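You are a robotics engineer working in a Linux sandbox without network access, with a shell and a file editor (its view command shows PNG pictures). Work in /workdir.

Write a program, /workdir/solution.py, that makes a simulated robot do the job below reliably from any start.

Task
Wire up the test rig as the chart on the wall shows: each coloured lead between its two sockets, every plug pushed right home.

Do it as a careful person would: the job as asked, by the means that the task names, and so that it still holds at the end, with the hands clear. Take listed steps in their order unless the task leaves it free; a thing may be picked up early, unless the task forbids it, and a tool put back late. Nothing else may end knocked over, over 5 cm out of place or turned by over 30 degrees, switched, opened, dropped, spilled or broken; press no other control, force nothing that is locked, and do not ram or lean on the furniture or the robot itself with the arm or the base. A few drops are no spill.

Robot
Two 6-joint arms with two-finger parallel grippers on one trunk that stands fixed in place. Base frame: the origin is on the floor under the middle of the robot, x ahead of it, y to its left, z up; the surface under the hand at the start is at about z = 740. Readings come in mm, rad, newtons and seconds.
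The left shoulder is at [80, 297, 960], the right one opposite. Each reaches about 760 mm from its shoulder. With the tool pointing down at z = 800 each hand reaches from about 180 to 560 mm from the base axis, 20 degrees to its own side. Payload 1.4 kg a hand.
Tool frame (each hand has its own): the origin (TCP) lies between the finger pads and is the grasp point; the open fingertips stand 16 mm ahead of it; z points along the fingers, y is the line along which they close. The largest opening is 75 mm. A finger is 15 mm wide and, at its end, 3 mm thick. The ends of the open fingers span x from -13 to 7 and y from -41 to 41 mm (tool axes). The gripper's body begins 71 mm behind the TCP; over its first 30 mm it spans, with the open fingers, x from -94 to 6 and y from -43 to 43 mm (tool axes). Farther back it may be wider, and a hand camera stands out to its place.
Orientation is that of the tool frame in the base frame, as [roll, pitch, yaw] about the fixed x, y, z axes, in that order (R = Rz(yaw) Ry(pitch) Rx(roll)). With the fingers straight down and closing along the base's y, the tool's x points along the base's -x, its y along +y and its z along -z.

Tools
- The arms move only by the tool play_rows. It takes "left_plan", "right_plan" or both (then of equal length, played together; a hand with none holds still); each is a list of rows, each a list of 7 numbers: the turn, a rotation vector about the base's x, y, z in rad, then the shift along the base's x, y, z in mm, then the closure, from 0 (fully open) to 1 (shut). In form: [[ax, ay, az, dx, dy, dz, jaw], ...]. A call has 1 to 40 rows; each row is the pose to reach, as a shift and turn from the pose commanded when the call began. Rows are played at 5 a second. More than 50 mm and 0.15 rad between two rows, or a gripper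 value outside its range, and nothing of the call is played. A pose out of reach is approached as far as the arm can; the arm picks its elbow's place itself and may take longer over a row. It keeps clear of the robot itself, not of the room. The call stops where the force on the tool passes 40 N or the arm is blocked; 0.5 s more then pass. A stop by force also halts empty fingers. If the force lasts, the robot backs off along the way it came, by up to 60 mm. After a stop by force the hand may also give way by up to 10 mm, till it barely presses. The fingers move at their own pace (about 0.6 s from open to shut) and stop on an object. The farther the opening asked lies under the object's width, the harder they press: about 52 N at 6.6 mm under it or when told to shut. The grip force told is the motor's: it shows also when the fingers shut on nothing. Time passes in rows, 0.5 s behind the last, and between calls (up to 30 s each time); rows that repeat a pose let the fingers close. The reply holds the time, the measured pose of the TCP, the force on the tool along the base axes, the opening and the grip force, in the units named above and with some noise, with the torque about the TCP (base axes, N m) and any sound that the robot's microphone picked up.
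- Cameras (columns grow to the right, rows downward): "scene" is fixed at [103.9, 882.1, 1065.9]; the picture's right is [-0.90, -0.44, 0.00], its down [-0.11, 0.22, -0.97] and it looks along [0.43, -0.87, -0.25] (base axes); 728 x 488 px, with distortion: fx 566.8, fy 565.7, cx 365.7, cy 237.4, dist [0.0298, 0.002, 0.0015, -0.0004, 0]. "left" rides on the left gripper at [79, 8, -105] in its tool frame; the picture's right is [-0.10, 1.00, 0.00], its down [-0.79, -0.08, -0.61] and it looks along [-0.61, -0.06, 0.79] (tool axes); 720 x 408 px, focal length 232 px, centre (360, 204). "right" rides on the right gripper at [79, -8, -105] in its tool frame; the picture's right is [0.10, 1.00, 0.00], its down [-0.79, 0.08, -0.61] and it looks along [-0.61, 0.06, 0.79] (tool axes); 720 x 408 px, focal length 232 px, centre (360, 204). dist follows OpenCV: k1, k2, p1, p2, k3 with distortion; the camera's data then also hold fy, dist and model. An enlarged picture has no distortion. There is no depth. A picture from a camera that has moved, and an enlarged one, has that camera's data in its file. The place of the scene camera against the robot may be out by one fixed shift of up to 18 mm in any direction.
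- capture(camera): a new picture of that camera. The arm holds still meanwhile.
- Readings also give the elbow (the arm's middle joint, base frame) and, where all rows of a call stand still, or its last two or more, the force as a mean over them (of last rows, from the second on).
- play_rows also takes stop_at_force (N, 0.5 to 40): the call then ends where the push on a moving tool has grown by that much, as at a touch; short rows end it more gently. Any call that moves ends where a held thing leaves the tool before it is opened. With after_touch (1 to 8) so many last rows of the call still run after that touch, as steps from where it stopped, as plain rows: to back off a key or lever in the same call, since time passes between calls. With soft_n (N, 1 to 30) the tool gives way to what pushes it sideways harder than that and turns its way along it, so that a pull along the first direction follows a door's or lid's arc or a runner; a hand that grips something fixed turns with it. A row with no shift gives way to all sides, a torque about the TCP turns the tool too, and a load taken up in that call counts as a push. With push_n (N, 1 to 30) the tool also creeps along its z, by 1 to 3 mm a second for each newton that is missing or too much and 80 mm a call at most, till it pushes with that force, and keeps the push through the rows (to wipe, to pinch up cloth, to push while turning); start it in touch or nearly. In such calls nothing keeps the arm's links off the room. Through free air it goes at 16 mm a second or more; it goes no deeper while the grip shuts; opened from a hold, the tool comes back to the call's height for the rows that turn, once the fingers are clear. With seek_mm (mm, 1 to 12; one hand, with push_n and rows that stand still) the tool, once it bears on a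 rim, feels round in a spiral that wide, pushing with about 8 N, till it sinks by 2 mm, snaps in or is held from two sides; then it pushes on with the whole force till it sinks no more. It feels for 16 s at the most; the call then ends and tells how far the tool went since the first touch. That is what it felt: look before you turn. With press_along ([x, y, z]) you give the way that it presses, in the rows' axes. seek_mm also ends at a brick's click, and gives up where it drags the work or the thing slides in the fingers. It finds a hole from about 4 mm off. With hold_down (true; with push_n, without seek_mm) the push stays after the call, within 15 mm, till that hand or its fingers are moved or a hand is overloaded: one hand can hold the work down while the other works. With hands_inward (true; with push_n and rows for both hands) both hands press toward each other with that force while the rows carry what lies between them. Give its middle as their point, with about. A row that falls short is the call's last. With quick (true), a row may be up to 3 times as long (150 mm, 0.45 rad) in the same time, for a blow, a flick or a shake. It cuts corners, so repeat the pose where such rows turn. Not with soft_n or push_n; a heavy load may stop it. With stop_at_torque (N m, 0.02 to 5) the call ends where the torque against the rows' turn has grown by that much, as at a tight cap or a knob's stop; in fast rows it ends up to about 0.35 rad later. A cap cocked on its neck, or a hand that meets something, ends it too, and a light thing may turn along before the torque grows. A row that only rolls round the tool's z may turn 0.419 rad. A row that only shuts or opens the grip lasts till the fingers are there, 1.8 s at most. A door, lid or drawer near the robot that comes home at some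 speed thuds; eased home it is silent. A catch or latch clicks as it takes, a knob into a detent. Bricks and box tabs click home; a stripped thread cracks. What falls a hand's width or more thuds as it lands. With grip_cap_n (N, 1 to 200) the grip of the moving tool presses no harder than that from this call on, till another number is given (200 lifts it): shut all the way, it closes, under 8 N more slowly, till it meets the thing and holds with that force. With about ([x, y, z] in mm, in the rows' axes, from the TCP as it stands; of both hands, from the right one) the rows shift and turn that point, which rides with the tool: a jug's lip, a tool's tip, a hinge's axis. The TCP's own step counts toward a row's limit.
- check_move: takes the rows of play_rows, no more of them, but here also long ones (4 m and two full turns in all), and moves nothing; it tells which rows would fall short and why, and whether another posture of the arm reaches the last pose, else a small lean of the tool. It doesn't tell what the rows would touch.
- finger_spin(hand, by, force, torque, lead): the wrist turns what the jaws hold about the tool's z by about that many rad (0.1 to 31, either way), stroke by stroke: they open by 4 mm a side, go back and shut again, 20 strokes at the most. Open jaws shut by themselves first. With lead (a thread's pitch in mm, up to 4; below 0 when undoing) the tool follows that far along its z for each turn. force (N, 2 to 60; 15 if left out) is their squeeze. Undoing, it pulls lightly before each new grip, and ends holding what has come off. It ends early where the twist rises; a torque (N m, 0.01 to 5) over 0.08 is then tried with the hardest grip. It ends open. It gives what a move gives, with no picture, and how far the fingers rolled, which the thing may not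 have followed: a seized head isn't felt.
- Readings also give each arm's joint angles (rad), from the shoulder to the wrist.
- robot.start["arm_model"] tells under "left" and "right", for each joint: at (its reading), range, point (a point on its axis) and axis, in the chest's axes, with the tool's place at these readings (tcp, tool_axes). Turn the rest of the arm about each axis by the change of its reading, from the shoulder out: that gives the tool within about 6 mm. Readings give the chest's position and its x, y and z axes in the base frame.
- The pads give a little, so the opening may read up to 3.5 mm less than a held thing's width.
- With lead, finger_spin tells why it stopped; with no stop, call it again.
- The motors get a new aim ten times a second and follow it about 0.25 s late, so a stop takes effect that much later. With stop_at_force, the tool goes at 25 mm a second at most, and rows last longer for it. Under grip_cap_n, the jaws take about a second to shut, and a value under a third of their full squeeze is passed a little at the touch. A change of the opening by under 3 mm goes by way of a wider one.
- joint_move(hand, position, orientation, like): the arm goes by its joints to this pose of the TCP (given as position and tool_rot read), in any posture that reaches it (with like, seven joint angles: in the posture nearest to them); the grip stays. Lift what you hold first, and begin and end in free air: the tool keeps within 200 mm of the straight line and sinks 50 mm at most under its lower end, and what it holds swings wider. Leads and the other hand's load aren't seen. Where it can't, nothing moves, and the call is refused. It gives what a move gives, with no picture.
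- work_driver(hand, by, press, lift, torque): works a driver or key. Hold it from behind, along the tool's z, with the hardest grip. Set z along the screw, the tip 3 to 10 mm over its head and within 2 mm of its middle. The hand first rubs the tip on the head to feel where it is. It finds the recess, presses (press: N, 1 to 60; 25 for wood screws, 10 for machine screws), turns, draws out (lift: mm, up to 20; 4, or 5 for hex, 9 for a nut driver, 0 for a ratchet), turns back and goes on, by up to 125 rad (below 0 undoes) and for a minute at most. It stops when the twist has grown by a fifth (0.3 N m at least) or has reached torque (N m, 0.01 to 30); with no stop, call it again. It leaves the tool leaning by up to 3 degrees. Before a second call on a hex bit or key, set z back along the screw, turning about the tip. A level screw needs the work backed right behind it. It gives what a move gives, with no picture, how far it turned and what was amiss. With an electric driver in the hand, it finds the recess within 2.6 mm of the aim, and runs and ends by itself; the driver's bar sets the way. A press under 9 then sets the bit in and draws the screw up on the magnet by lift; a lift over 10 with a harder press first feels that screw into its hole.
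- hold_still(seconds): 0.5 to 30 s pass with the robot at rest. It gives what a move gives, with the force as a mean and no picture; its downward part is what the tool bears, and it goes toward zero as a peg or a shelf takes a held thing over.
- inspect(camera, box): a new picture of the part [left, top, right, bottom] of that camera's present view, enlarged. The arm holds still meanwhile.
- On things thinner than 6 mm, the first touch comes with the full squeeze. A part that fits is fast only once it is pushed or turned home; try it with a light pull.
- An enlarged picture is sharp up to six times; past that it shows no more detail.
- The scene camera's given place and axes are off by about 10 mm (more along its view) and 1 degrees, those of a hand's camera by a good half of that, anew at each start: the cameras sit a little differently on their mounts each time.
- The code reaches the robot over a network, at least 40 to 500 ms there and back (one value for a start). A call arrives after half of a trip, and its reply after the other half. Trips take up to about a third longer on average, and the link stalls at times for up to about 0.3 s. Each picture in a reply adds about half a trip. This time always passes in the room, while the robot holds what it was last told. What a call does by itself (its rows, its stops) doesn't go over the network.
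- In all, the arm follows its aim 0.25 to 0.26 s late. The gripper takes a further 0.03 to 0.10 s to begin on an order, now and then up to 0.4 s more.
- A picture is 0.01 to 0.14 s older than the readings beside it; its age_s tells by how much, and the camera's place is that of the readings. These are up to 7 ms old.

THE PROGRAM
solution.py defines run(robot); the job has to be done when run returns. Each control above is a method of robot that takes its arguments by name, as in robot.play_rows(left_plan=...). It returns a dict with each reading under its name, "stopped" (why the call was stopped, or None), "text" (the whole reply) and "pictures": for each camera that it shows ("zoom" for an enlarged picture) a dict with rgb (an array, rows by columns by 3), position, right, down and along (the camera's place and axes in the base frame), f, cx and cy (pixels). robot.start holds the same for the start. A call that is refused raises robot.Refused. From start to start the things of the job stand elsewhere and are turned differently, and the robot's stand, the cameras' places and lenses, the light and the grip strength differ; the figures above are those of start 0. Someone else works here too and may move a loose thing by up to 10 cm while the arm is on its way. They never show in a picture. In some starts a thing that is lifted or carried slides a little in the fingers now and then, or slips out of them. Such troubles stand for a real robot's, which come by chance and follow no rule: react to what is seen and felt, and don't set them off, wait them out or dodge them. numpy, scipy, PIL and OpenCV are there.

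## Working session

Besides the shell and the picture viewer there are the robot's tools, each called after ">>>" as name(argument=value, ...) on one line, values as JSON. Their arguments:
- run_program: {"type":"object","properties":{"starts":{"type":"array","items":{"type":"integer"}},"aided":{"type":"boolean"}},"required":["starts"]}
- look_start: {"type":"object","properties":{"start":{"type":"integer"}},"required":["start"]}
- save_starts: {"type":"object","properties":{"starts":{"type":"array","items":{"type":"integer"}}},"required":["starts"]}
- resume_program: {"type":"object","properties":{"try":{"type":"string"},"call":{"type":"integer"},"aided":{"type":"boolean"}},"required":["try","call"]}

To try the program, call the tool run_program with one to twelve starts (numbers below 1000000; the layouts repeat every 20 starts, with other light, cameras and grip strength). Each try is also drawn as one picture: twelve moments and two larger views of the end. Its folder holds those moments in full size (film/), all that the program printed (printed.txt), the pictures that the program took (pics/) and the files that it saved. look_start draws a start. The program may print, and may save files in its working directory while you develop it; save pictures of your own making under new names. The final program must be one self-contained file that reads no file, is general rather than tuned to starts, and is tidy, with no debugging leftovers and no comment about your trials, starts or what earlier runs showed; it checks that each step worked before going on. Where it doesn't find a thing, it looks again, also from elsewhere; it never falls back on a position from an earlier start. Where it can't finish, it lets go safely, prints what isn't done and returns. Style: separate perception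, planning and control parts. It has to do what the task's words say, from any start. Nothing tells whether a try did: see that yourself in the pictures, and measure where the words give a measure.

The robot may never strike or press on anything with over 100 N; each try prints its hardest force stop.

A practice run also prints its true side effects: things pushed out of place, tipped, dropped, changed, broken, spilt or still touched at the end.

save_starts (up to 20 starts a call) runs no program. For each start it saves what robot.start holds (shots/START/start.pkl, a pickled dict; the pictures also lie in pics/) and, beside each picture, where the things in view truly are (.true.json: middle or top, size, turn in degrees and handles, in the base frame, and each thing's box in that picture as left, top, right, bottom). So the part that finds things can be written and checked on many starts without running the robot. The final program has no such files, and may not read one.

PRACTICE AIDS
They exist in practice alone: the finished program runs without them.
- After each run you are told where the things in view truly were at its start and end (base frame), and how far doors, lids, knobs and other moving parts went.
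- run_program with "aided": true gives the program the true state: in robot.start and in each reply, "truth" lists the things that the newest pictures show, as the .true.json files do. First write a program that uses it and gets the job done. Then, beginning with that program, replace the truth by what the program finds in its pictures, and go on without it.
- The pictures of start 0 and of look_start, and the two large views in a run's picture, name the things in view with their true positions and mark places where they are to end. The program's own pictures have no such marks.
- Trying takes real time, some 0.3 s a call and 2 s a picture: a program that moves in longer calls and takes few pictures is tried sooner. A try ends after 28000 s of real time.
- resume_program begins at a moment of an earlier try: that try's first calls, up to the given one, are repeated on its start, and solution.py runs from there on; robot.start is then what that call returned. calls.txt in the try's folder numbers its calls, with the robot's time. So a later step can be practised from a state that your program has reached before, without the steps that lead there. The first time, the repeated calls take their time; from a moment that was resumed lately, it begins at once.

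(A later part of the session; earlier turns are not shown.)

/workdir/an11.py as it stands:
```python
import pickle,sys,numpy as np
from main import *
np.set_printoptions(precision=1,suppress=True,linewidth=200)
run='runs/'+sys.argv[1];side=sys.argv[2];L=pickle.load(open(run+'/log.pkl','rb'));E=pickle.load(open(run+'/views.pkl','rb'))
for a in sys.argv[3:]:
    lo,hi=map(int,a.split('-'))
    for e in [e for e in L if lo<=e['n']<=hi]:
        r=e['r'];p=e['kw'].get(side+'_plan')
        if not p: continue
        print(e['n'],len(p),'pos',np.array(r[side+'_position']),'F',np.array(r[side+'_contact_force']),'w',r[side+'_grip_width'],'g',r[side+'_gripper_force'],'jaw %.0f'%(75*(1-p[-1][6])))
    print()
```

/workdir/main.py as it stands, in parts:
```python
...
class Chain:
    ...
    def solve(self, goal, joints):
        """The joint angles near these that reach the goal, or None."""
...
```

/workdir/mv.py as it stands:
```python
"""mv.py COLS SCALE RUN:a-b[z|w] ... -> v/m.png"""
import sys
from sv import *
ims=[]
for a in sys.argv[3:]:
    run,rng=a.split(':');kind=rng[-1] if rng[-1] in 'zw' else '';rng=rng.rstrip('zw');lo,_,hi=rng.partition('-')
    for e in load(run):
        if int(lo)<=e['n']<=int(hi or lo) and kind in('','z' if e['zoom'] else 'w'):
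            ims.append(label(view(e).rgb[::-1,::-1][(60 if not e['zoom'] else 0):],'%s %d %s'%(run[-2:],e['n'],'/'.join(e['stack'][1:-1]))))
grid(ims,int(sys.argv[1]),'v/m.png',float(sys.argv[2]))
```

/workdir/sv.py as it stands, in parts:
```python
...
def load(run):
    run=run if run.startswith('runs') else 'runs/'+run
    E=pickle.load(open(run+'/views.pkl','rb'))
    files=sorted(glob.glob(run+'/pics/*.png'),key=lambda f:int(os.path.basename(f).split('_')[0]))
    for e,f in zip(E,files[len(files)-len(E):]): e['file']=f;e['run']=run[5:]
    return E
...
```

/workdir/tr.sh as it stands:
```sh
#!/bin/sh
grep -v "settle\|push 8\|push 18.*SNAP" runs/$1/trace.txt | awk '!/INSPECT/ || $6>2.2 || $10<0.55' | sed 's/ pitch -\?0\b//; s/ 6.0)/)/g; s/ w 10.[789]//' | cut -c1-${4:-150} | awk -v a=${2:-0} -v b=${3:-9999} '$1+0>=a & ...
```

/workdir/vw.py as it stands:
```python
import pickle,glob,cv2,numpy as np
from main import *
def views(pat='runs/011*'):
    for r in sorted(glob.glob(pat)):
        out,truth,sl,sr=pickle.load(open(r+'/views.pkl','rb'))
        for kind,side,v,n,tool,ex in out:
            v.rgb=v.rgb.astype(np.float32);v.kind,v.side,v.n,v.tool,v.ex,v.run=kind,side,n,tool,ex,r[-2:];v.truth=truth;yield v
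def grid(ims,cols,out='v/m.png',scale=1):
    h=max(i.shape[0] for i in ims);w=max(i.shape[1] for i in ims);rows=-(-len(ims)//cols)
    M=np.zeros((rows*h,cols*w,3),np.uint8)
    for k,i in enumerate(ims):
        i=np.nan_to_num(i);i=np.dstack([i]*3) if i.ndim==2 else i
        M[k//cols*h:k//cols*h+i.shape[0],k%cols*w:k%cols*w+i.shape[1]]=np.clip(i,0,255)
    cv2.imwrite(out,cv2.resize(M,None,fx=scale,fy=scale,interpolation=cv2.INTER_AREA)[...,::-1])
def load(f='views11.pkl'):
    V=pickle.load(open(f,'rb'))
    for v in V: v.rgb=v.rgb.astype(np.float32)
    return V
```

View /workdir/runs/020_start57/film.png

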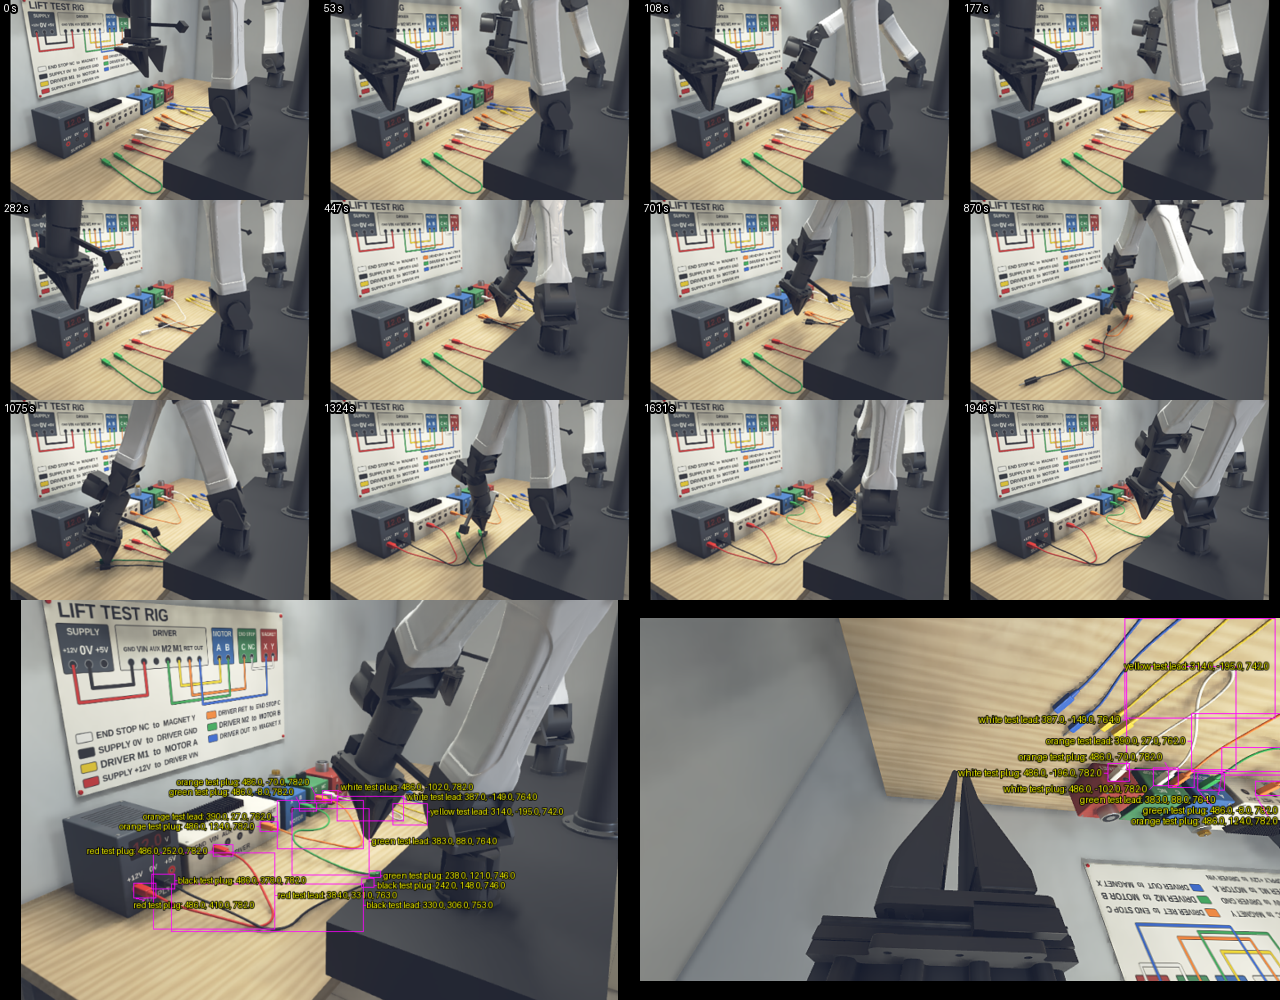

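```bash
cd /workdir && python3 - <<'E'
import pickle,numpy as np
np.set_printoptions(precision=1,suppress=True)
for run,ns in (('57',(253,271,343,812,819,822,830,1000)),):
    L={e['n']:e for e in pickle.load(open(f'runs/020_start{run}/log.pkl','rb'))}
    for n in ns:
        r=L[n]['r'];side=list(L[n]['kw'])[0].split('_')[0]
        if side not in('left','right'): continue
        print(n,side,r['stopped'],r[side+'_position'],r[side+'_joint angles'],[l for l in r['text'].split('\n') if not l.startswith(('left_','right_','time','chest'))])
E
python3 an11.py 020_start57 left 189-193 247-252 806-822; ./tr.sh 020_start59 0 9999 130 | grep -v "INSERT\|^left_\|^right_" | uniq -f2 | head -70
```

```text
253 left None [305.9, 2.6, 819.0] [1.011, 0.478, 0.0, 1.918, 0.524, 2.098, 1.058] ["left hand out of reach, approached as far as the arm can: row 7 (row 7: the arm would meet the robot's body; short by 16.0 mm and 0.0 rad)", "left joints allow a turn about the tool's z of: [3.316, -0.873]"]
271 right None [312.1, 2.8, 818.1] [0.97, 0.421, 0.0, 2.025, 0.339, 2.005, 0.974] ["right hand out of reach, approached as far as the arm can: row 16 (row 16: the arm would meet the robot's body; short by 12.0 mm and 0.0 rad)", "right joints allow a turn about the tool's z of: [1.047, -3.142]"]
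343 left None [303.9, 36.9, 819.2] [0.976, 0.443, 0.0, 1.969, 0.62, 2.142, 1.265] ["left hand out of reach, approached as far as the arm can: row 7 (row 7: the arm would meet the robot's body; short by 17.0 mm and 0.0 rad)", "left joints allow a turn about the tool's z of: [3.491, -0.698]"]
812 left None [227.8, 116.4, 841.3] [1.133, 0.01, 0.0, 2.459, 0.565, 2.269, 1.356] ["left hand out of reach, approached as far as the arm can: row 7 (row 7: the arm would meet the robot's body; short by 21.0 mm and 0.0 rad)", "left joints allow a turn about the tool's z of: [1.745, -0.524]"]
819 left None [227.9, 115.1, 842.0] [1.124, 0.012, 0.0, 2.447, 0.576, 2.255, 1.358] ["left hand out of reach, approached as far as the arm can: row 7 (row 7: the arm would meet the robot's body; short by 17.0 mm and 0.0 rad)", "left joints allow a turn about the tool's z of: [1.745, -0.524]"]
830 left None [236.6, 213.3, 821.7] [0.564, -0.276, 0.0, 2.744, 0.318, 1.819, 0.478] ["left joints allow a turn about the tool's z of: [0.0, -1.745]"]
1000 left None [234.7, 196.8, 858.1] [0.635, -0.358, 0.0, 2.623, 0.504, 1.772, 0.29] ["left hand out of reach, approached as far as the arm can: row 1 (row 1: the arm would meet the robot's body; short by 42.0 mm and 0.017 rad)", "left joints allow a turn about the tool's z of: [0.0, -1.92]"]
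189 3 pos [356.4  83.6 769.4] F [-0.5  0.3 -0.4] w 23.7 g 0.1 jaw 24
191 5 pos [356.5  84.3 766.2] F [-5.9  1.  12.8] w 23.7 g 0.8 jaw 24
192 3 pos [358.2  82.7 767.3] F [-1.5  0.8  0.4] w 27.8 g 0.0 jaw 28
193 4 pos [361.4  78.9 790. ] F [ 0.   0.6 -2.6] w 27.8 g 0.1 jaw 28

248 4 pos [356.3   6.1 768.5] F [-3.1  2.3  9.2] w 24.1 g 0.0 jaw 24
249 3 pos [356.9   6.1 769.3] F [-0.5  2.4  2.3] w 28.1 g 0.1 jaw 28
250 4 pos [357.    7.2 786.1] F [ 0.1  0.4 -2.5] w 28.1 g 0.0 jaw 28
251 6 pos [356.1   6.5 818.9] F [ 0.5  0.1 -1.6] w 45.1 g 0.0 jaw 45
252 3 pos [356.9   7.4 818.8] F [ 0.7  0.1 -0.3] w 2.2 g 0.1 jaw 3

806 8 pos [251.2 121.2 853.7] F [-0.2 -1.7  1.8] w 3.3 g 0.0 jaw 3
809 9 pos [234.9 213.5 826. ] F [ 1.2 -1.8  1.6] w 3.3 g 0.1 jaw 3
812 12 pos [227.8 116.4 841.3] F [0.2 1.  1. ] w 3.3 g 0.2 jaw 3
813 12 pos [256.1 130.6 857.3] F [-2.4  0.6 -0.6] w 3.3 g 0.1 jaw 3
816 8 pos [233.1 213.5 825.1] F [ 0.4 -1.   1.1] w 3.3 g 0.1 jaw 3
819 12 pos [227.9 115.1 842. ] F [ 0.3 -0.2  1.6] w 3.3 g 0.0 jaw 3
820 12 pos [252.  127.4 858.2] F [-3.3  1.1 -0.4] w 3.3 g 0.1 jaw 3

30 56s RIG [508.5 186.3 737.4  -0. ] [493.6 192.  737.6   0.4]
32 62s PLAN 13.3 {'yellow': -435, 'blue': -510}white {'green': 10}red black orange green yellow blue {'gre': [176, 200], 'red': [7
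44 85s PICK right blue (-122 -374) yaw 16 share 0.97 held [-1.6  0.8 -0.5] aside 0.0 hand -0.6
50 97s  LAID (-100 -531) yaw -25
64 119s PICK right blue (-115 -346) yaw 37 share 0.97 held [-2.1  1.9 -0. ] aside 0.5 hand -0.5
70 131s  LAID (-100 -489) yaw -25
84 154s PICK right yellow (-143 -278) yaw 21 share 0.99 held [-1.   0.7 -0.5] aside 0.5 hand -1.5
90 165s  LAID (-100 -456) yaw -25
105 191s PICK right yellow (-145 -249) yaw 48 share 1.00 held [-1.8  0.6 -0.3] w 11.1 aside 0.0 hand -3.0
111 204s  LAID (-100 -414) yaw -25
129 238s PICK left white (-89 -21) yaw -16 share 0.96 held [1.  0.5 0.2] aside -0.5 hand 1.3
163 310s BLOCKED white (-75 -30) yaw 72 share 0.97 w 24.1 aside 12.0 hand -13.2
177 344s DRAWN white (-75 -30) yaw 72
180 353s EXAMINE none white (-72 -30) yaw 60 ['(-134 -14) yaw 82 pitch 0']
195 382s PICK right white (-136 -19) yaw 82 share 0.97 held [-0.7 -0.1 -0.3] w 11.1 aside 0.5 hand -3.0
212 422s PLAN 4.7 {'green': 10}red black orange green yellow blue {'gre': [176, 202], 'red': [72, 114], 'bla': [-116, -78], 'ora':
224 441s PICK left green (-82 175) yaw 36 share 0.99 held [-1.7  0.6 -0.7] aside 0.0 hand -0.8
230 453s  LAID (-100 -11) yaw -25
244 475s PICK left green (-97 215) yaw 29 share 0.97 held [-2.   1.4 -0. ] aside 0.5 hand -1.0
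250 487s  LAID (-80 31) yaw -25
264 508s PICK left red (-72 91) yaw -2 share 0.95 held [-3.2  2.3 -0.8] aside 0.5 hand -1.1
290 558s PICK left red (-59 65) yaw -62 share 0.98 held [ 0.2  0.3 -0.4] w 11.1 aside 0.0 hand 0.3
303 584s PLAN 1.8 black orange green yellow blue {'gre': [-6, 8], 'bla': [-78, -116], 'ora': [-156, -196], 'yel': [-446, -410], 'b
316 606s PICK left black (-64 -78) yaw 18 share 0.90 held [ 1.4  0.1 -0.1] aside 1.5 hand -1.2
341 652s PICK left black (-49 -123) yaw -25 share 0.87 held [ 9.1 -0.1  2.1] aside -0.5 hand -0.3
354 678s PLAN 1.8 orange yellow green blue {'gre': [-6, 8], 'ora': [-70, 186], 'yel': [-414, -450], 'blu': [-488, -524]}
369 706s PICK left orange (-93 -71) yaw -56 share 1.00 held [-0.5  1.  -0.2] aside 0.0 hand 2.6
384 739s EXAMINE none orange (-54 186) yaw 7 ['(-72 74) yaw -75 pitch 0']
400 764s BLOCKED orange (-82 101 30.2) yaw 90 pitch -18 share 0.91 w 0.0 aside -1.0 hand -2.3
408 780s EXAMINE none orange (-72 118) yaw 98 ['(-76 56) yaw 90 pitch 0']
410 783s EXAMINE none orange (-76 56) yaw 90 []
422 807s EXAMINE none orange (-70 132) yaw 98 []
440 843s EXAMINE none orange (-68 92) yaw 105 []
469 905s EXAMINE none orange (-16 -302) yaw -23 ['(-52 -178) yaw -82 pitch 0']
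472 914s EXAMINE none orange (-52 -178) yaw -82 []
514 1012s TROUBLE no loose orange plug is to be seen
532 1044s PICK left orange (-85 101 26.4) yaw 88 pitch -12 share 0.91 held [0.5 1.1 0. ] aside 2.5 hand -4.6
534 1052s STOP ['insert', 'approach'] stopped in row 12 (left hand): the arm was blocked; the commanded pose is now the measured o
534 1052s TROUBLE the left arm was stopped on its way
540 1067s PINCH 4.2 49.7
543 1072s PINCH 3.2 44.2
544 1074s STOP ['next_lead', 'lay_down'] stopped in row 6 (left hand): the held thing left the tool; the commanded pose is now the
544 1074s TROUBLE the left arm was stopped on its way
563 1110s PICK left orange (-75 53 25.8) yaw 56 pitch 8 share 1.00 held [2.9 1.9 0.3] aside 2.0 hand -4.3
577 1138s PLAN 1.6 green yellow blue {'gre': [-6, -8], 'yel': [-414, -450], 'blu': [-488, -524]}
595 1172s BLOCKED green (-112 -8) yaw -98 share 0.93 w 23.3 aside -0.5 hand 8.4
606 1192s DRAWN green (-112 -8) yaw -98
608 1198s EXAMINE none green (-112 -8) yaw -98 []
629 1245s PICK left green (-150 -4) yaw -103 share 1.00 held [1.2 0.4 0.2] w 11.1 aside -0.5 hand 14.8
651 1297s EXAMINE none green (-138 42) yaw -105 ['(-72 -126) yaw -105 pitch 0']
665 1325s PICK left green (-76 -121 10.9) yaw -96 pitch -20 share 0.92 held [-1.1 -1.6 -0.4] w 11.1 aside 0.0 hand 0.7
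673 1342s TROUBLE the left arm was stopped on its way
680 1363s PINCH 3.2 4.6
683 1368s  LAID (-76 -121) yaw -96
685 1372s EXAMINE none green (-76 -121) yaw -96 ['(-14 -60) yaw -135 pitch 0']
687 1376s EXAMINE none green (-14 -60) yaw -135 ['(-30 6) yaw 120 pitch 0']
688 1379s SOUND ['heard: pop']
694 1387s STOP ['next_lead', 'pick'] time_s: 1386.9
694 1387s TROUBLE the left arm was stopped on its way
695 1388s STOP ['examine', 'look_down'] time_s: 1387.9
695 1388s TROUBLE the left arm was stopped on its way
696 1389s STOP ['examine', 'look_down'] time_s: 1388.9
696 1389s TROUBLE the left arm was stopped on its way
697 1390s STOP ['examine', 'look_down'] time_s: 1389.9
697 1390s TROUBLE the left arm was stopped on its way
698 1391s STOP ['examine', 'look_down'] time_s: 1390.8
698 1391s TROUBLE the left arm was stopped on its way
699 1392s STOP ['overview', 'look_down'] time_s: 1391.7
699 1392s TROUBLE the left arm was stopped on its way
699 1392s PLAN 1.6 yellow blue {'yel': [-414, -450], 'blu': [-488, -524]}
```

```bash
cd /workdir && ls shots | tr '\n' ' '; ls runs/020_start57/pics | head -4; ls runs/020_start57/film | head -3; python3 mv.py 2 1 020_start57:14-30w 020_start59:14-32w; python3 - <<'E'
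import pickle
s=pickle.load(open('/workdir/shots/17/start.pkl','rb'));print([k for k in s]); print(s['text'][:1500])
E
```

```text
0 1 10 11 12 13 14 15 16 17 18 19 2 3 4 5 6 7 8 9 000_left.json
000_left.png
000_right.json
000_right.png
00_0s.png
01_53s.png
02_108s.png
['stopped', 'text', 'time_s', 'left_position', 'left_tool_rot', 'left_contact_force', 'left_ft_torque', 'left_grip_width', 'left_gripper_force', 'left_joint angles', 'left_elbow', 'right_position', 'right_tool_rot', 'right_contact_force', 'right_ft_torque', 'right_grip_width', 'right_gripper_force', 'right_joint angles', 'right_elbow', 'chest position', 'chest axes', 'pictures', 'arm_model']
time_s: 0.0
left_position: [279.1, 279.7, 989.9]
left_tool_rot: [-3.14, 0.0, 3.133]
left_contact_force: [-0.1, 0.3, 0.1]
left_ft_torque: [-0.02, 0.01, 0.01]
left_grip_width: 75.0
left_gripper_force: 0.1
left_joint angles: [0.077, -0.031, 0.0, 1.817, 1.356, 1.569, 0.07]
left_elbow: [71.9, 298.9, 1223.8]
right_position: [268.4, -31.8, 991.4]
right_tool_rot: [3.129, -0.007, -3.124]
right_contact_force: [0.6, -0.3, 0.5]
right_ft_torque: [0.02, 0.02, 0.04]
right_grip_width: 75.0
right_gripper_force: 0.0
right_joint angles: [0.81, 0.375, 0.0, 1.333, 1.429, 1.557, 0.792]
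right_elbow: [140.0, -215.1, 1206.1]
chest position: [-0.1, 0.0, 959.9]
chest axes: [[1.0, 0.0, 0.0], [0.0, 1.0, 0.0], [0.0, 0.0, 1.0]]
```

View /workdir/v/m.png

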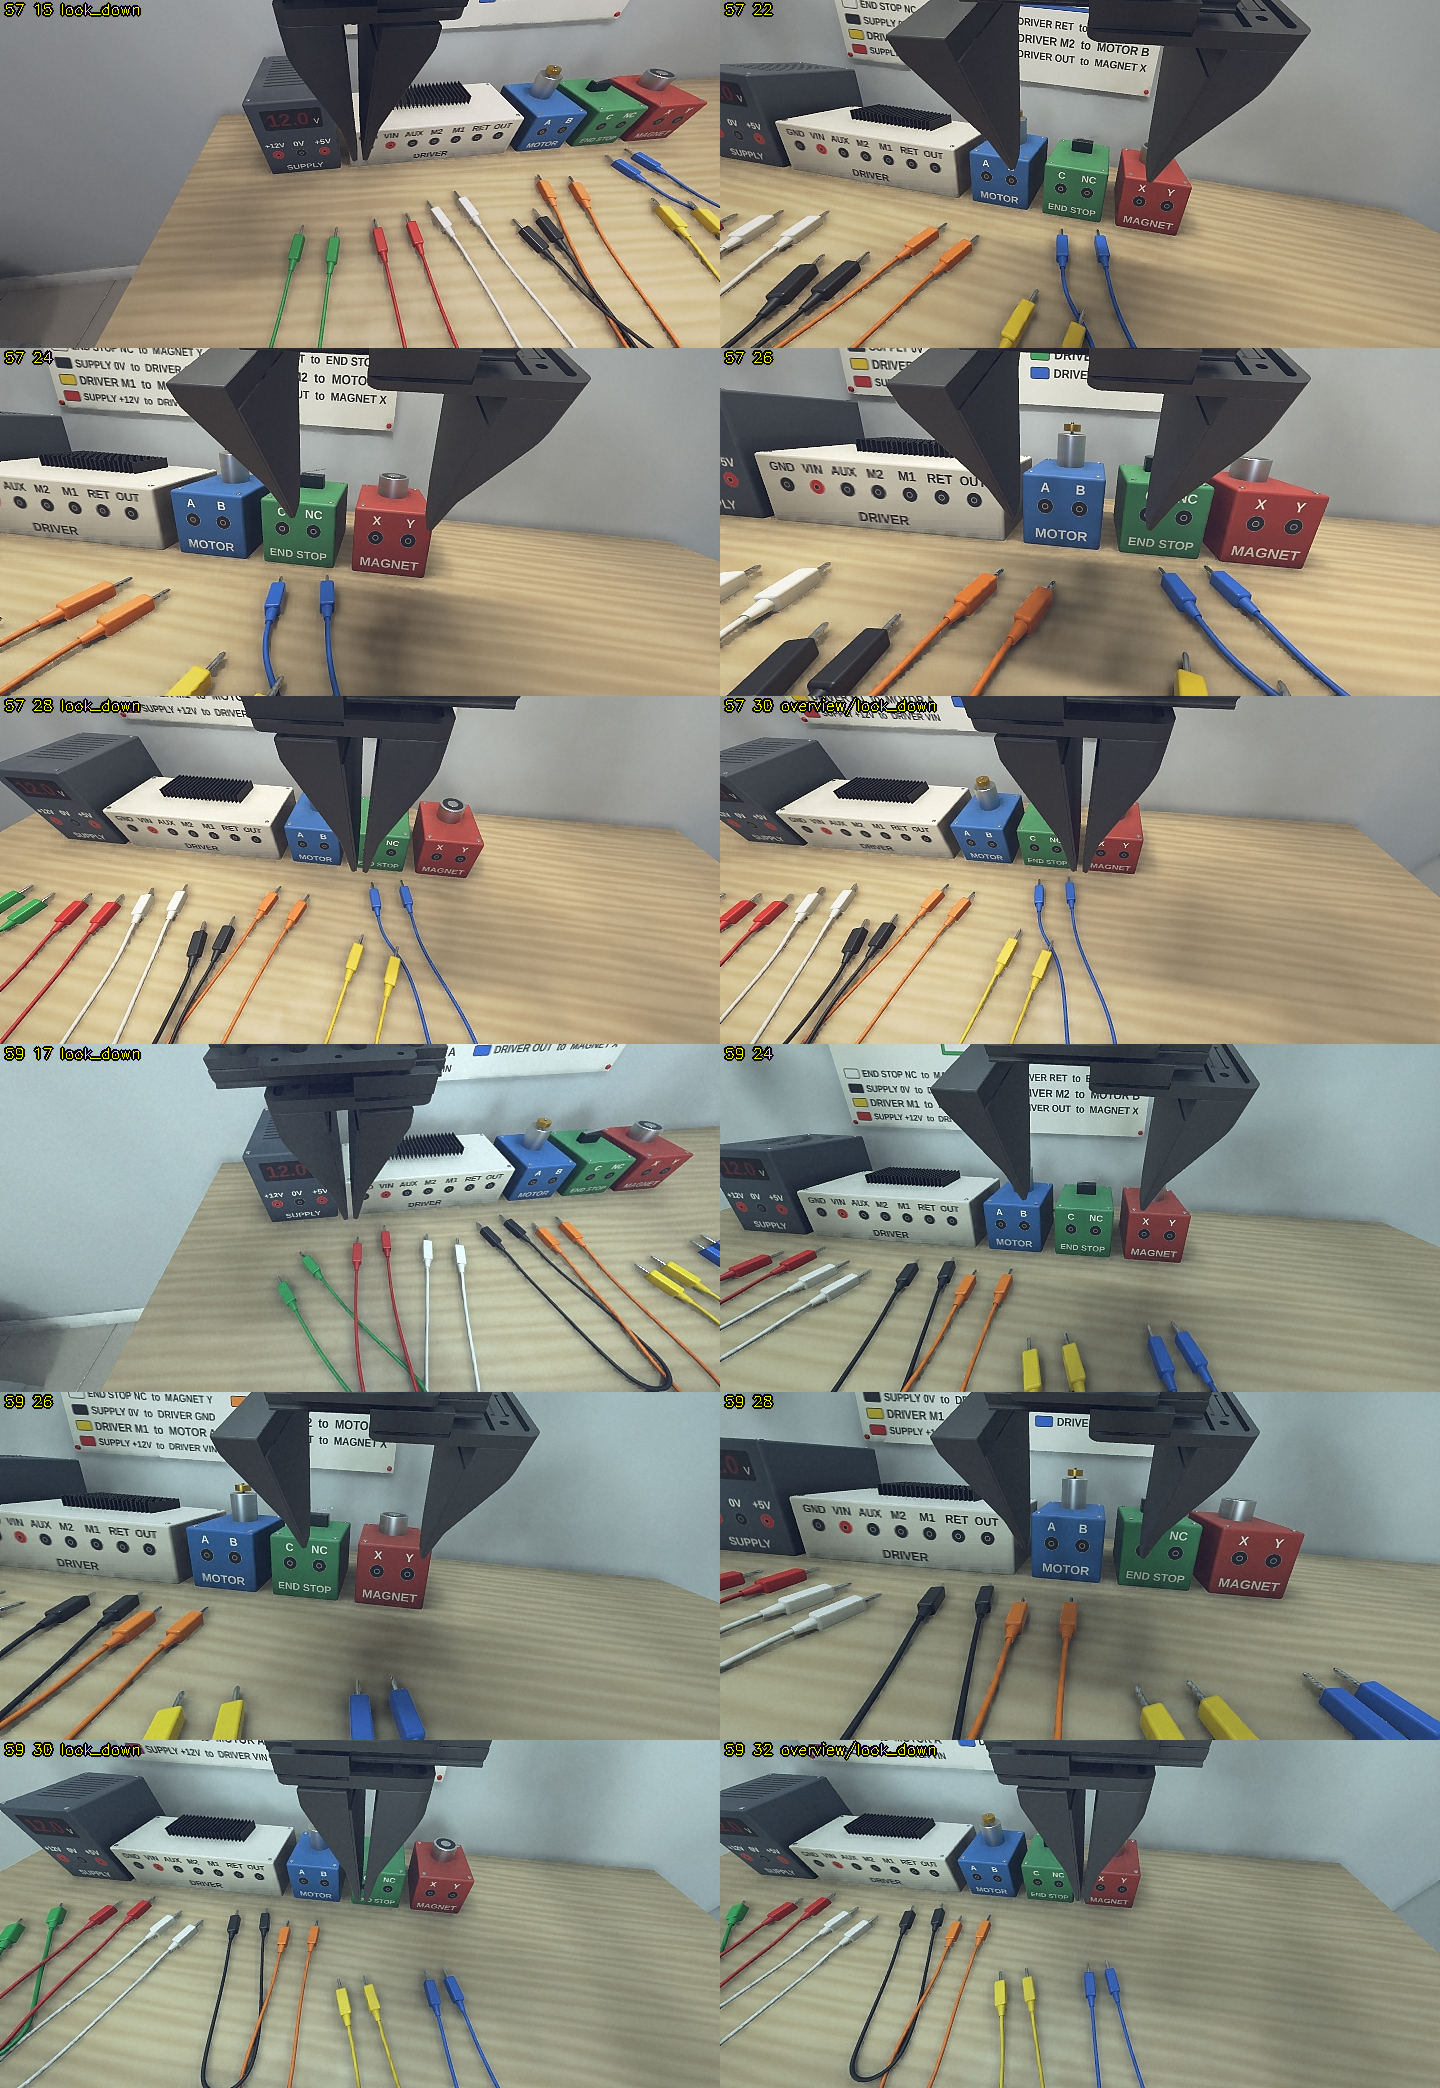

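```bash
cd /workdir && python3 - <<'E'
import pickle,cv2,numpy as np
from vw import grid
ims=[]
for k in (0,17,19,11):
    s=pickle.load(open(f'shots/{k}/start.pkl','rb'));p=s['pictures']['scene'];ims.append(np.float32(p['rgb']));print(k,p['position'],p['along'])
grid(ims,2,'v/m.png',1)
import json
for k in range(20):
    t=json.load(open([f for f in __import__('glob').glob(f'shots/{k}/**/*scene*.true.json',recursive=True)][0]))
    t=t if isinstance(t,list) else t.get('things',t)
    if k==0: print(str(t)[:300])
    print(k,end=' ');print(sorted(round(e['middle'][0]) for e in t if 'plug' in e['name'] and 'middle' in e)[:3],end='; ')
E
```

```text
0 [ 103.9  882.1 1065.9] [ 0.4259 -0.8704 -0.2471]
17 [  41.1 -638.6 1084.6] [ 0.4325  0.8712 -0.2323]
19 [ 226.3  905.7 1096.7] [ 0.1752 -0.9493 -0.2612]
11 [  72.1 1031.2 1542.9] [ 0.3275 -0.7681 -0.5503]
[{'name': 'green test lead', 'centre': [389.0, 486.0, 742.0], 'corners': [[343.0, 539.0, 742.0], [322.0, 517.0, 742.0], [447.0, 420.0, 746.0], [471.0, 455.0, 746.0]], 'top_z': 746.0, 'box': [234, 368, 330, 464]}, {'name': 'green test plug', 'centre': [492.0, 441.0, 746.0], 'size': [12.0, 12.0, 52.0]
0 []; 1 []; 2 []; 3 []; 4 []; 5 []; 6 []; 7 []; 8 []; 9 []; 10 []; 11 []; 12 []; 13 []; 14 []; 15 []; 16 []; 17 []; 18 []; 19 []; 
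```

View /workdir/v/m.png

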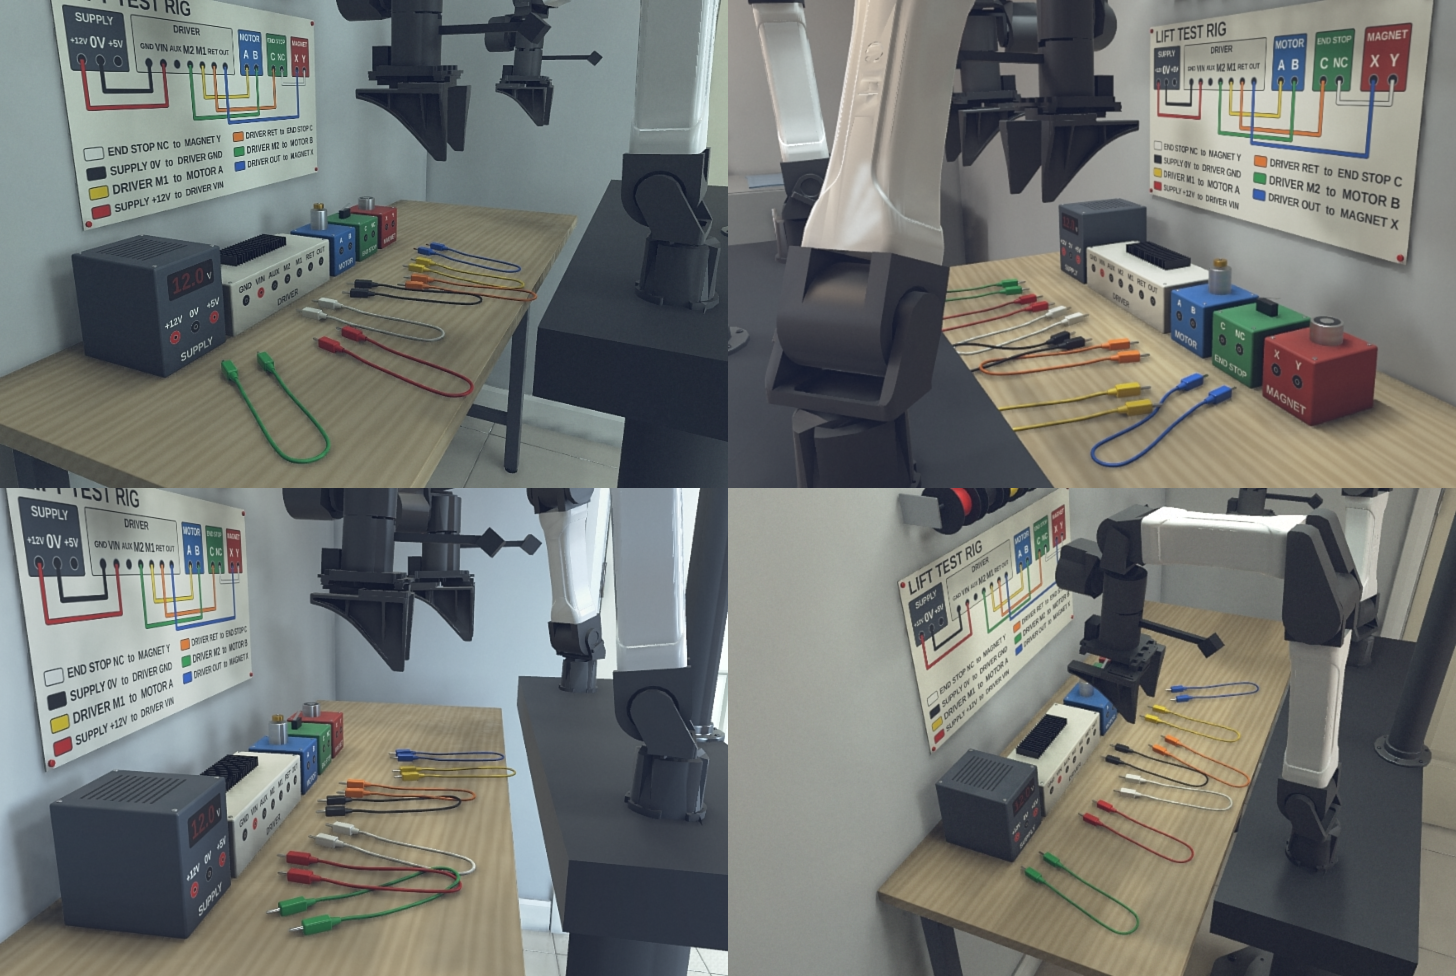

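```bash
cd /workdir && python3 - <<'E'
import pickle,cv2,numpy as np
np.set_printoptions(precision=0,suppress=True)
S={k:pickle.load(open(f'shots/{k}/start.pkl','rb')) for k in (0,17,19,11)}
def ray(k,u,v):
    p=S[k]['pictures']['scene'];d=np.array(p['along'])+np.array(p['right'])*(u-p['cx'])/p['f']+np.array(p['down'])*(v-p['cy'])/p['f'];return np.array(p['position']),d/np.linalg.norm(d)
def tri(*o):
    A=0;b=0
    for k,u,v in o:
        p,d=ray(k,u,v);M=np.eye(3)-np.outer(d,d);A=A+M;b=b+M@p
    return np.linalg.solve(A,b)
def hit(k,u,v,ax,l):
    p,d=ray(k,u,v);return p+d*(l-p[ax])/d[ax]
print('near top',tri((0,538,332),(19,563,369),(11,487,417)),'near bottom',tri((0,533,394),(19,565,456)),'far top',tri((0,612,183),(19,518,189)))
print('bench edge',hit(0,577,215,2,740),hit(0,440,440,2,740),hit(19,502,221,2,740),hit(19,524,470,2,740),hit(11,470,460,2,740),hit(11,540,200,2,740))
print('bench left end',hit(0,0,385,2,740),hit(0,0,420,2,740),hit(0,150,480,2,740),hit(11,152,404,2,740))
for k,side,u,v in ((0,'left',540,22),(0,'right',596,57),(19,'left',493,56),(11,'left',484,158)):
    t=np.array(S[k][side+'_position']);print(k,side,'cube-tcp',hit(k,u,v,1,t[1]+8*(1 if side=='left' else -1))-t,'cam',np.array(S[k]['pictures'][side]['position'])-t)
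im=S[19]['pictures']['scene']['rgb'][0:200,290:560];cv2.imwrite('v/m.png',cv2.resize(im[...,::-1],None,fx=4,fy=4,interpolation=cv2.INTER_CUBIC))
E
```

```text
near top [159. 434. 873.] near bottom [157. 530. 860.] far top [ 152. -184.  906.]
bench edge [ 253. -746.  740.] [252. 416. 740.] [ 161. -606.  740.] [171. 396. 740.] [178. 394. 740.] [ 227. -405.  740.]
bench left end [742. 537. 740.] [669. 582. 740.] [459. 583. 740.] [674. 489. 740.]
0 left cube-tcp [-91.   8. 145.] cam [-81.   9. 106.]
0 right cube-tcp [-92.  -8. 148.] cam [-77.  -5. 106.]
19 left cube-tcp [-112.    8.  123.] cam [-78.  11. 106.]
11 left cube-tcp [-97.   8. 140.] cam [-75.   6. 108.]
```

View /workdir/v/m.png

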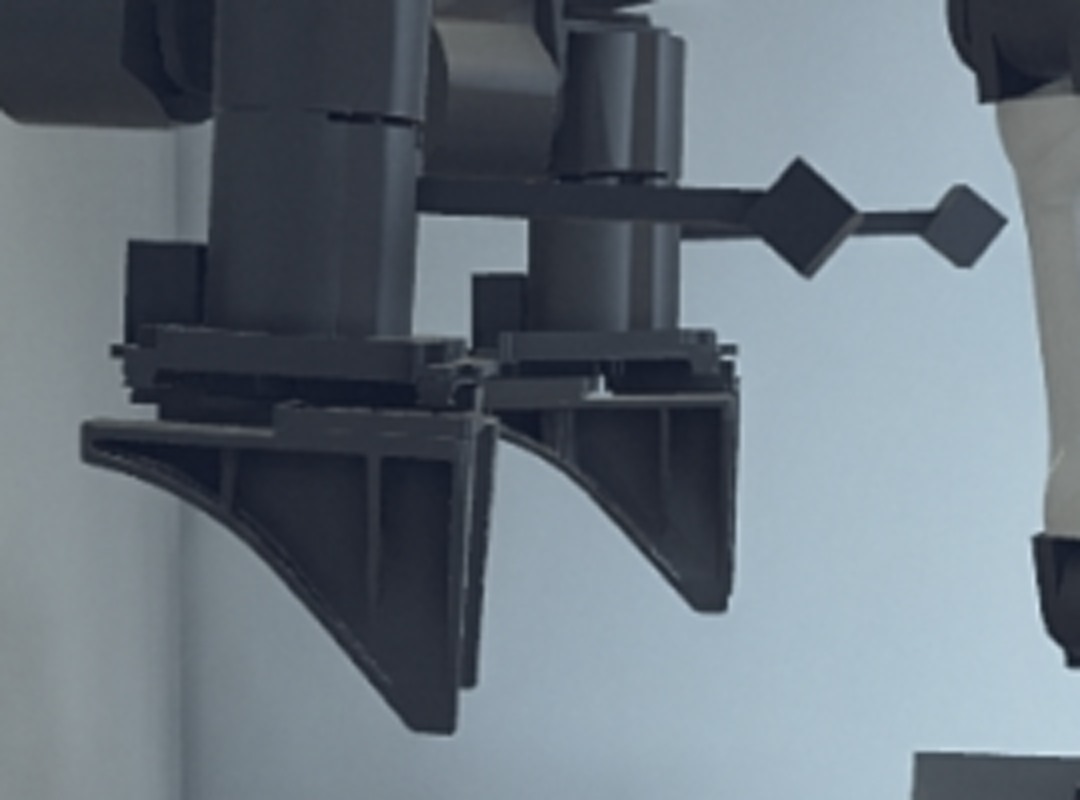

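```bash
cd /workdir && python3 mv.py 4 0.55 020_start57:181 020_start57:184 020_start57:190 020_start57:208 020_start57:211 020_start57:237 020_start57:326 020_start57:391 020_start57:413 020_start57:429 020_start57:435 020_start57:620-622 020_start57:628 020_start57:649 020_start57:659; cat an9.py | head -20; python3 - <<'E'
import pickle,numpy as np
np.set_printoptions(precision=1,suppress=True)
L={e['n']:e for e in pickle.load(open(f'/workdir/runs/020_start57/log.pkl','rb'))}
for n in list(range(826,838))+[1000,1001]:
    r=L[n]['r'];p=L[n]['kw'].get('left_plan')
    if p: print(n,len(p),r['left_position'],np.array(p[0][3:6]),np.array(p[-1][3:6]),[l[55:160] for l in r['text'].split('\n') if 'reach' in l])
E
```

```text
import pickle,sys,numpy as np
from main import *
np.set_printoptions(precision=2,suppress=True,linewidth=200)
run='runs/'+sys.argv[1];side=sys.argv[2];L=pickle.load(open(run+'/log.pkl','rb'))
base=pickle.load(open('runs/'+sys.argv[5]+'/log.pkl','rb'))[:L[0]['n']+1 if L[0]['n'] else L[1]['n']] if len(sys.argv)>5 else L[:1]
L=base+L[1:];ch=Chain(L[0]['r'],side)
def tool(r): return pose(Rotation.from_euler('xyz',r[side+'_tool_rot']).as_matrix(),r[side+'_position'])
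cmd=tool(L[0]['r']);q=ch.solve(cmd,ch.home);c0=q
for e in L[1:]:
    p=e['kw'].get(side+'_plan')
    if e['n']>int(sys.argv[4]): break
    if not p: continue
    rows=[nudged(cmd,np.roll(r[:6],3)) for r in p]
    cmd=rows[-1];q1=ch.solve(tool(e['r']),np.array(e['r'][side+'_joint angles'])[Chain.JOINTS])
    if e['r']['stopped']: cmd=tool(e['r'])
    if e['n']>=int(sys.argv[3]):
        print(e['n'],len(p),'dq',np.degrees(q1-q),'lead',np.degrees(ch.solve(cmd,q1)-q1))
        if len(p)==5: print(np.degrees([ch.solve(r,q1)-q for r in rows]))
    q=q1
826 12 [227.7, 119.0, 841.6] [  9.3 -11.2  18.7] [ -1.6 -98.  -29.4] ["n: row 7 (row 7: the arm would meet the robot's body; short by 14.0 mm and 0.0 rad)"]
827 12 [249.7, 124.8, 865.2] [  2.9 -10.4  25.3] [21.2  2.9 27.7] []
830 9 [236.6, 213.3, 821.7] [1.9 7.  3.4] [-16.3  95.3 -50.8] []
833 12 [227.2, 118.5, 839.5] [  9.2 -11.   17.7] [ -4.8 -98.2 -25.8] ["n: row 7 (row 7: the arm would meet the robot's body; short by 9.0 mm and 0.0 rad)"]
834 12 [246.5, 130.7, 873.9] [-0.4 -7.5 32.5] [18.9  7.  39.6] []
837 8 [236.9, 208.3, 819.0] [-0.4 20.1 -3.7] [-12.4  84.9 -63.6] ["n: row 7 (row 7: the arm would meet the robot's body; short by 4.0 mm and 0.0 rad)"]
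1000 16 [234.7, 196.8, 858.1] [-24.2  16.9  31.1] [  1.5 245.8 206. ] ["n: row 1 (row 1: the arm would meet the robot's body; short by 42.0 mm and 0.017 rad)"]
1001 16 [234.7, 196.8, 858.1] [-24.2  16.9  31.1] [  1.5 245.8 206. ] ["n: row 1 (row 1: the arm would meet the robot's body; short by 43.0 mm and 0.017 rad)"]
```

View /workdir/v/m.png

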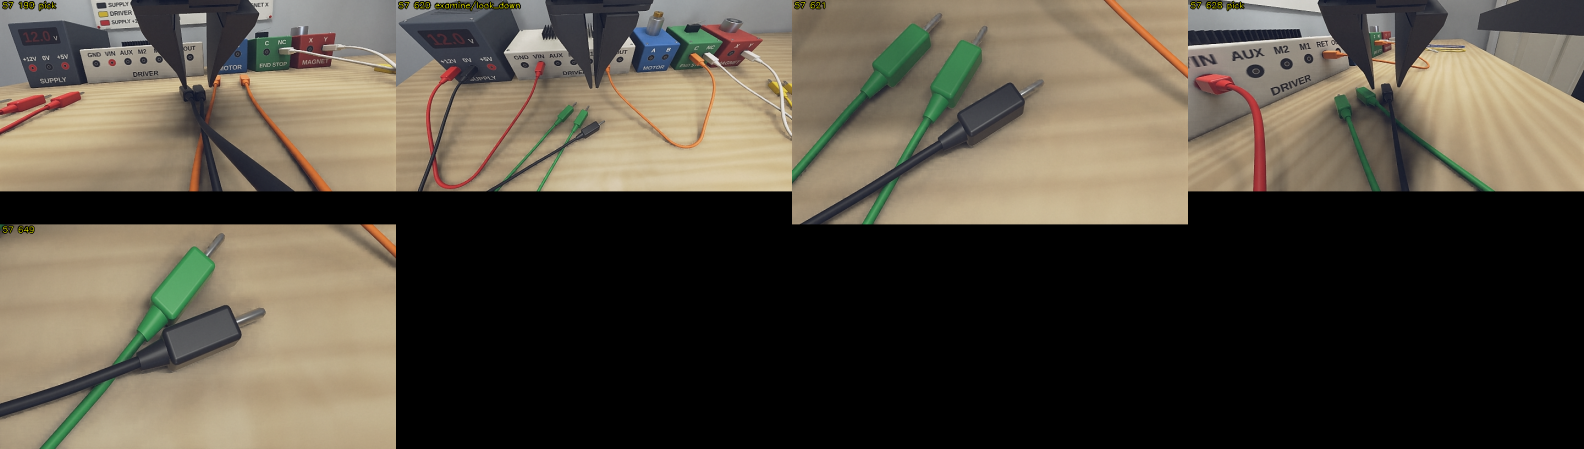

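```bash
cd /workdir && python3 mv.py 3 0.72 020_start59:305-308w 020_start59:330-333w 020_start59:354-358w 020_start59:578-582w 020_start59:623-626w 020_start59:631-636w 020_start59:652-657w 020_start59:660-690w; ./tr.sh 020_start59 620 695 200 | grep -v "^left_\|^right_"; grep "^62[0-9].*settle\|^6[3-7][0-9].*\(settle\|push\)" runs/020_start59/trace.txt
```

```text
629 1245s PICK left green (-150 -4) yaw -103 share 1.00 held [1.2 0.4 0.2] w 11.1 aside -0.5 hand 14.8
633 1254s  INSERT 11 roll -6 seen dz 1.4 pitch 2
651 1297s EXAMINE none green (-138 42) yaw -105 ['(-72 -126) yaw -105 pitch 0']
665 1325s PICK left green (-76 -121 10.9) yaw -96 pitch -20 share 0.92 held [-1.1 -1.6 -0.4] w 11.1 aside 0.0 hand 0.7
669 1333s  INSERT 6 roll -8 seen dz 0.6
673 1342s TROUBLE the left arm was stopped on its way
680 1363s PINCH 3.2 4.6
683 1368s  LAID (-76 -121) yaw -96
685 1372s EXAMINE none green (-76 -121) yaw -96 ['(-14 -60) yaw -135 pitch 0']
687 1376s EXAMINE none green (-14 -60) yaw -135 ['(-30 6) yaw 120 pitch 0']
688 1379s SOUND ['heard: pop']
694 1387s STOP ['next_lead', 'pick'] time_s: 1386.9
694 1387s TROUBLE the left arm was stopped on its way
695 1388s STOP ['examine', 'look_down'] time_s: 1387.9
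695 1388s TROUBLE the left arm was stopped on its way
621 1227s   settle [5.7, 3.8, 2.0, 2.8]
627 1242s   settle [4.2, 3.3, 1.8, 0.5]
637 1266s   settle [5.9, 0.4, 2.4, 2.3]
638 1269s  push 8 [-5.9  1.5 -1.9] -> [-1.4  2.4 -1.4] w 10.9 
643 1281s   settle [6.4, 5.2, 5.7, 2.9]
644 1284s  push 8 [-5.2  1.  -1.1] -> [7.3 0.8 1.1] w 10.9 
645 1288s  push 18 [7.3 0.8 1.1] -> [12.9  0.4  0.6] w 10.9 SNAP
661 1320s   settle [2.3, 2.7, 1.2]
673 1342s STOP ['settle', 'approach'] stopped in row 4 (left hand): the arm was blocked; the commanded pose is now the measured one
```

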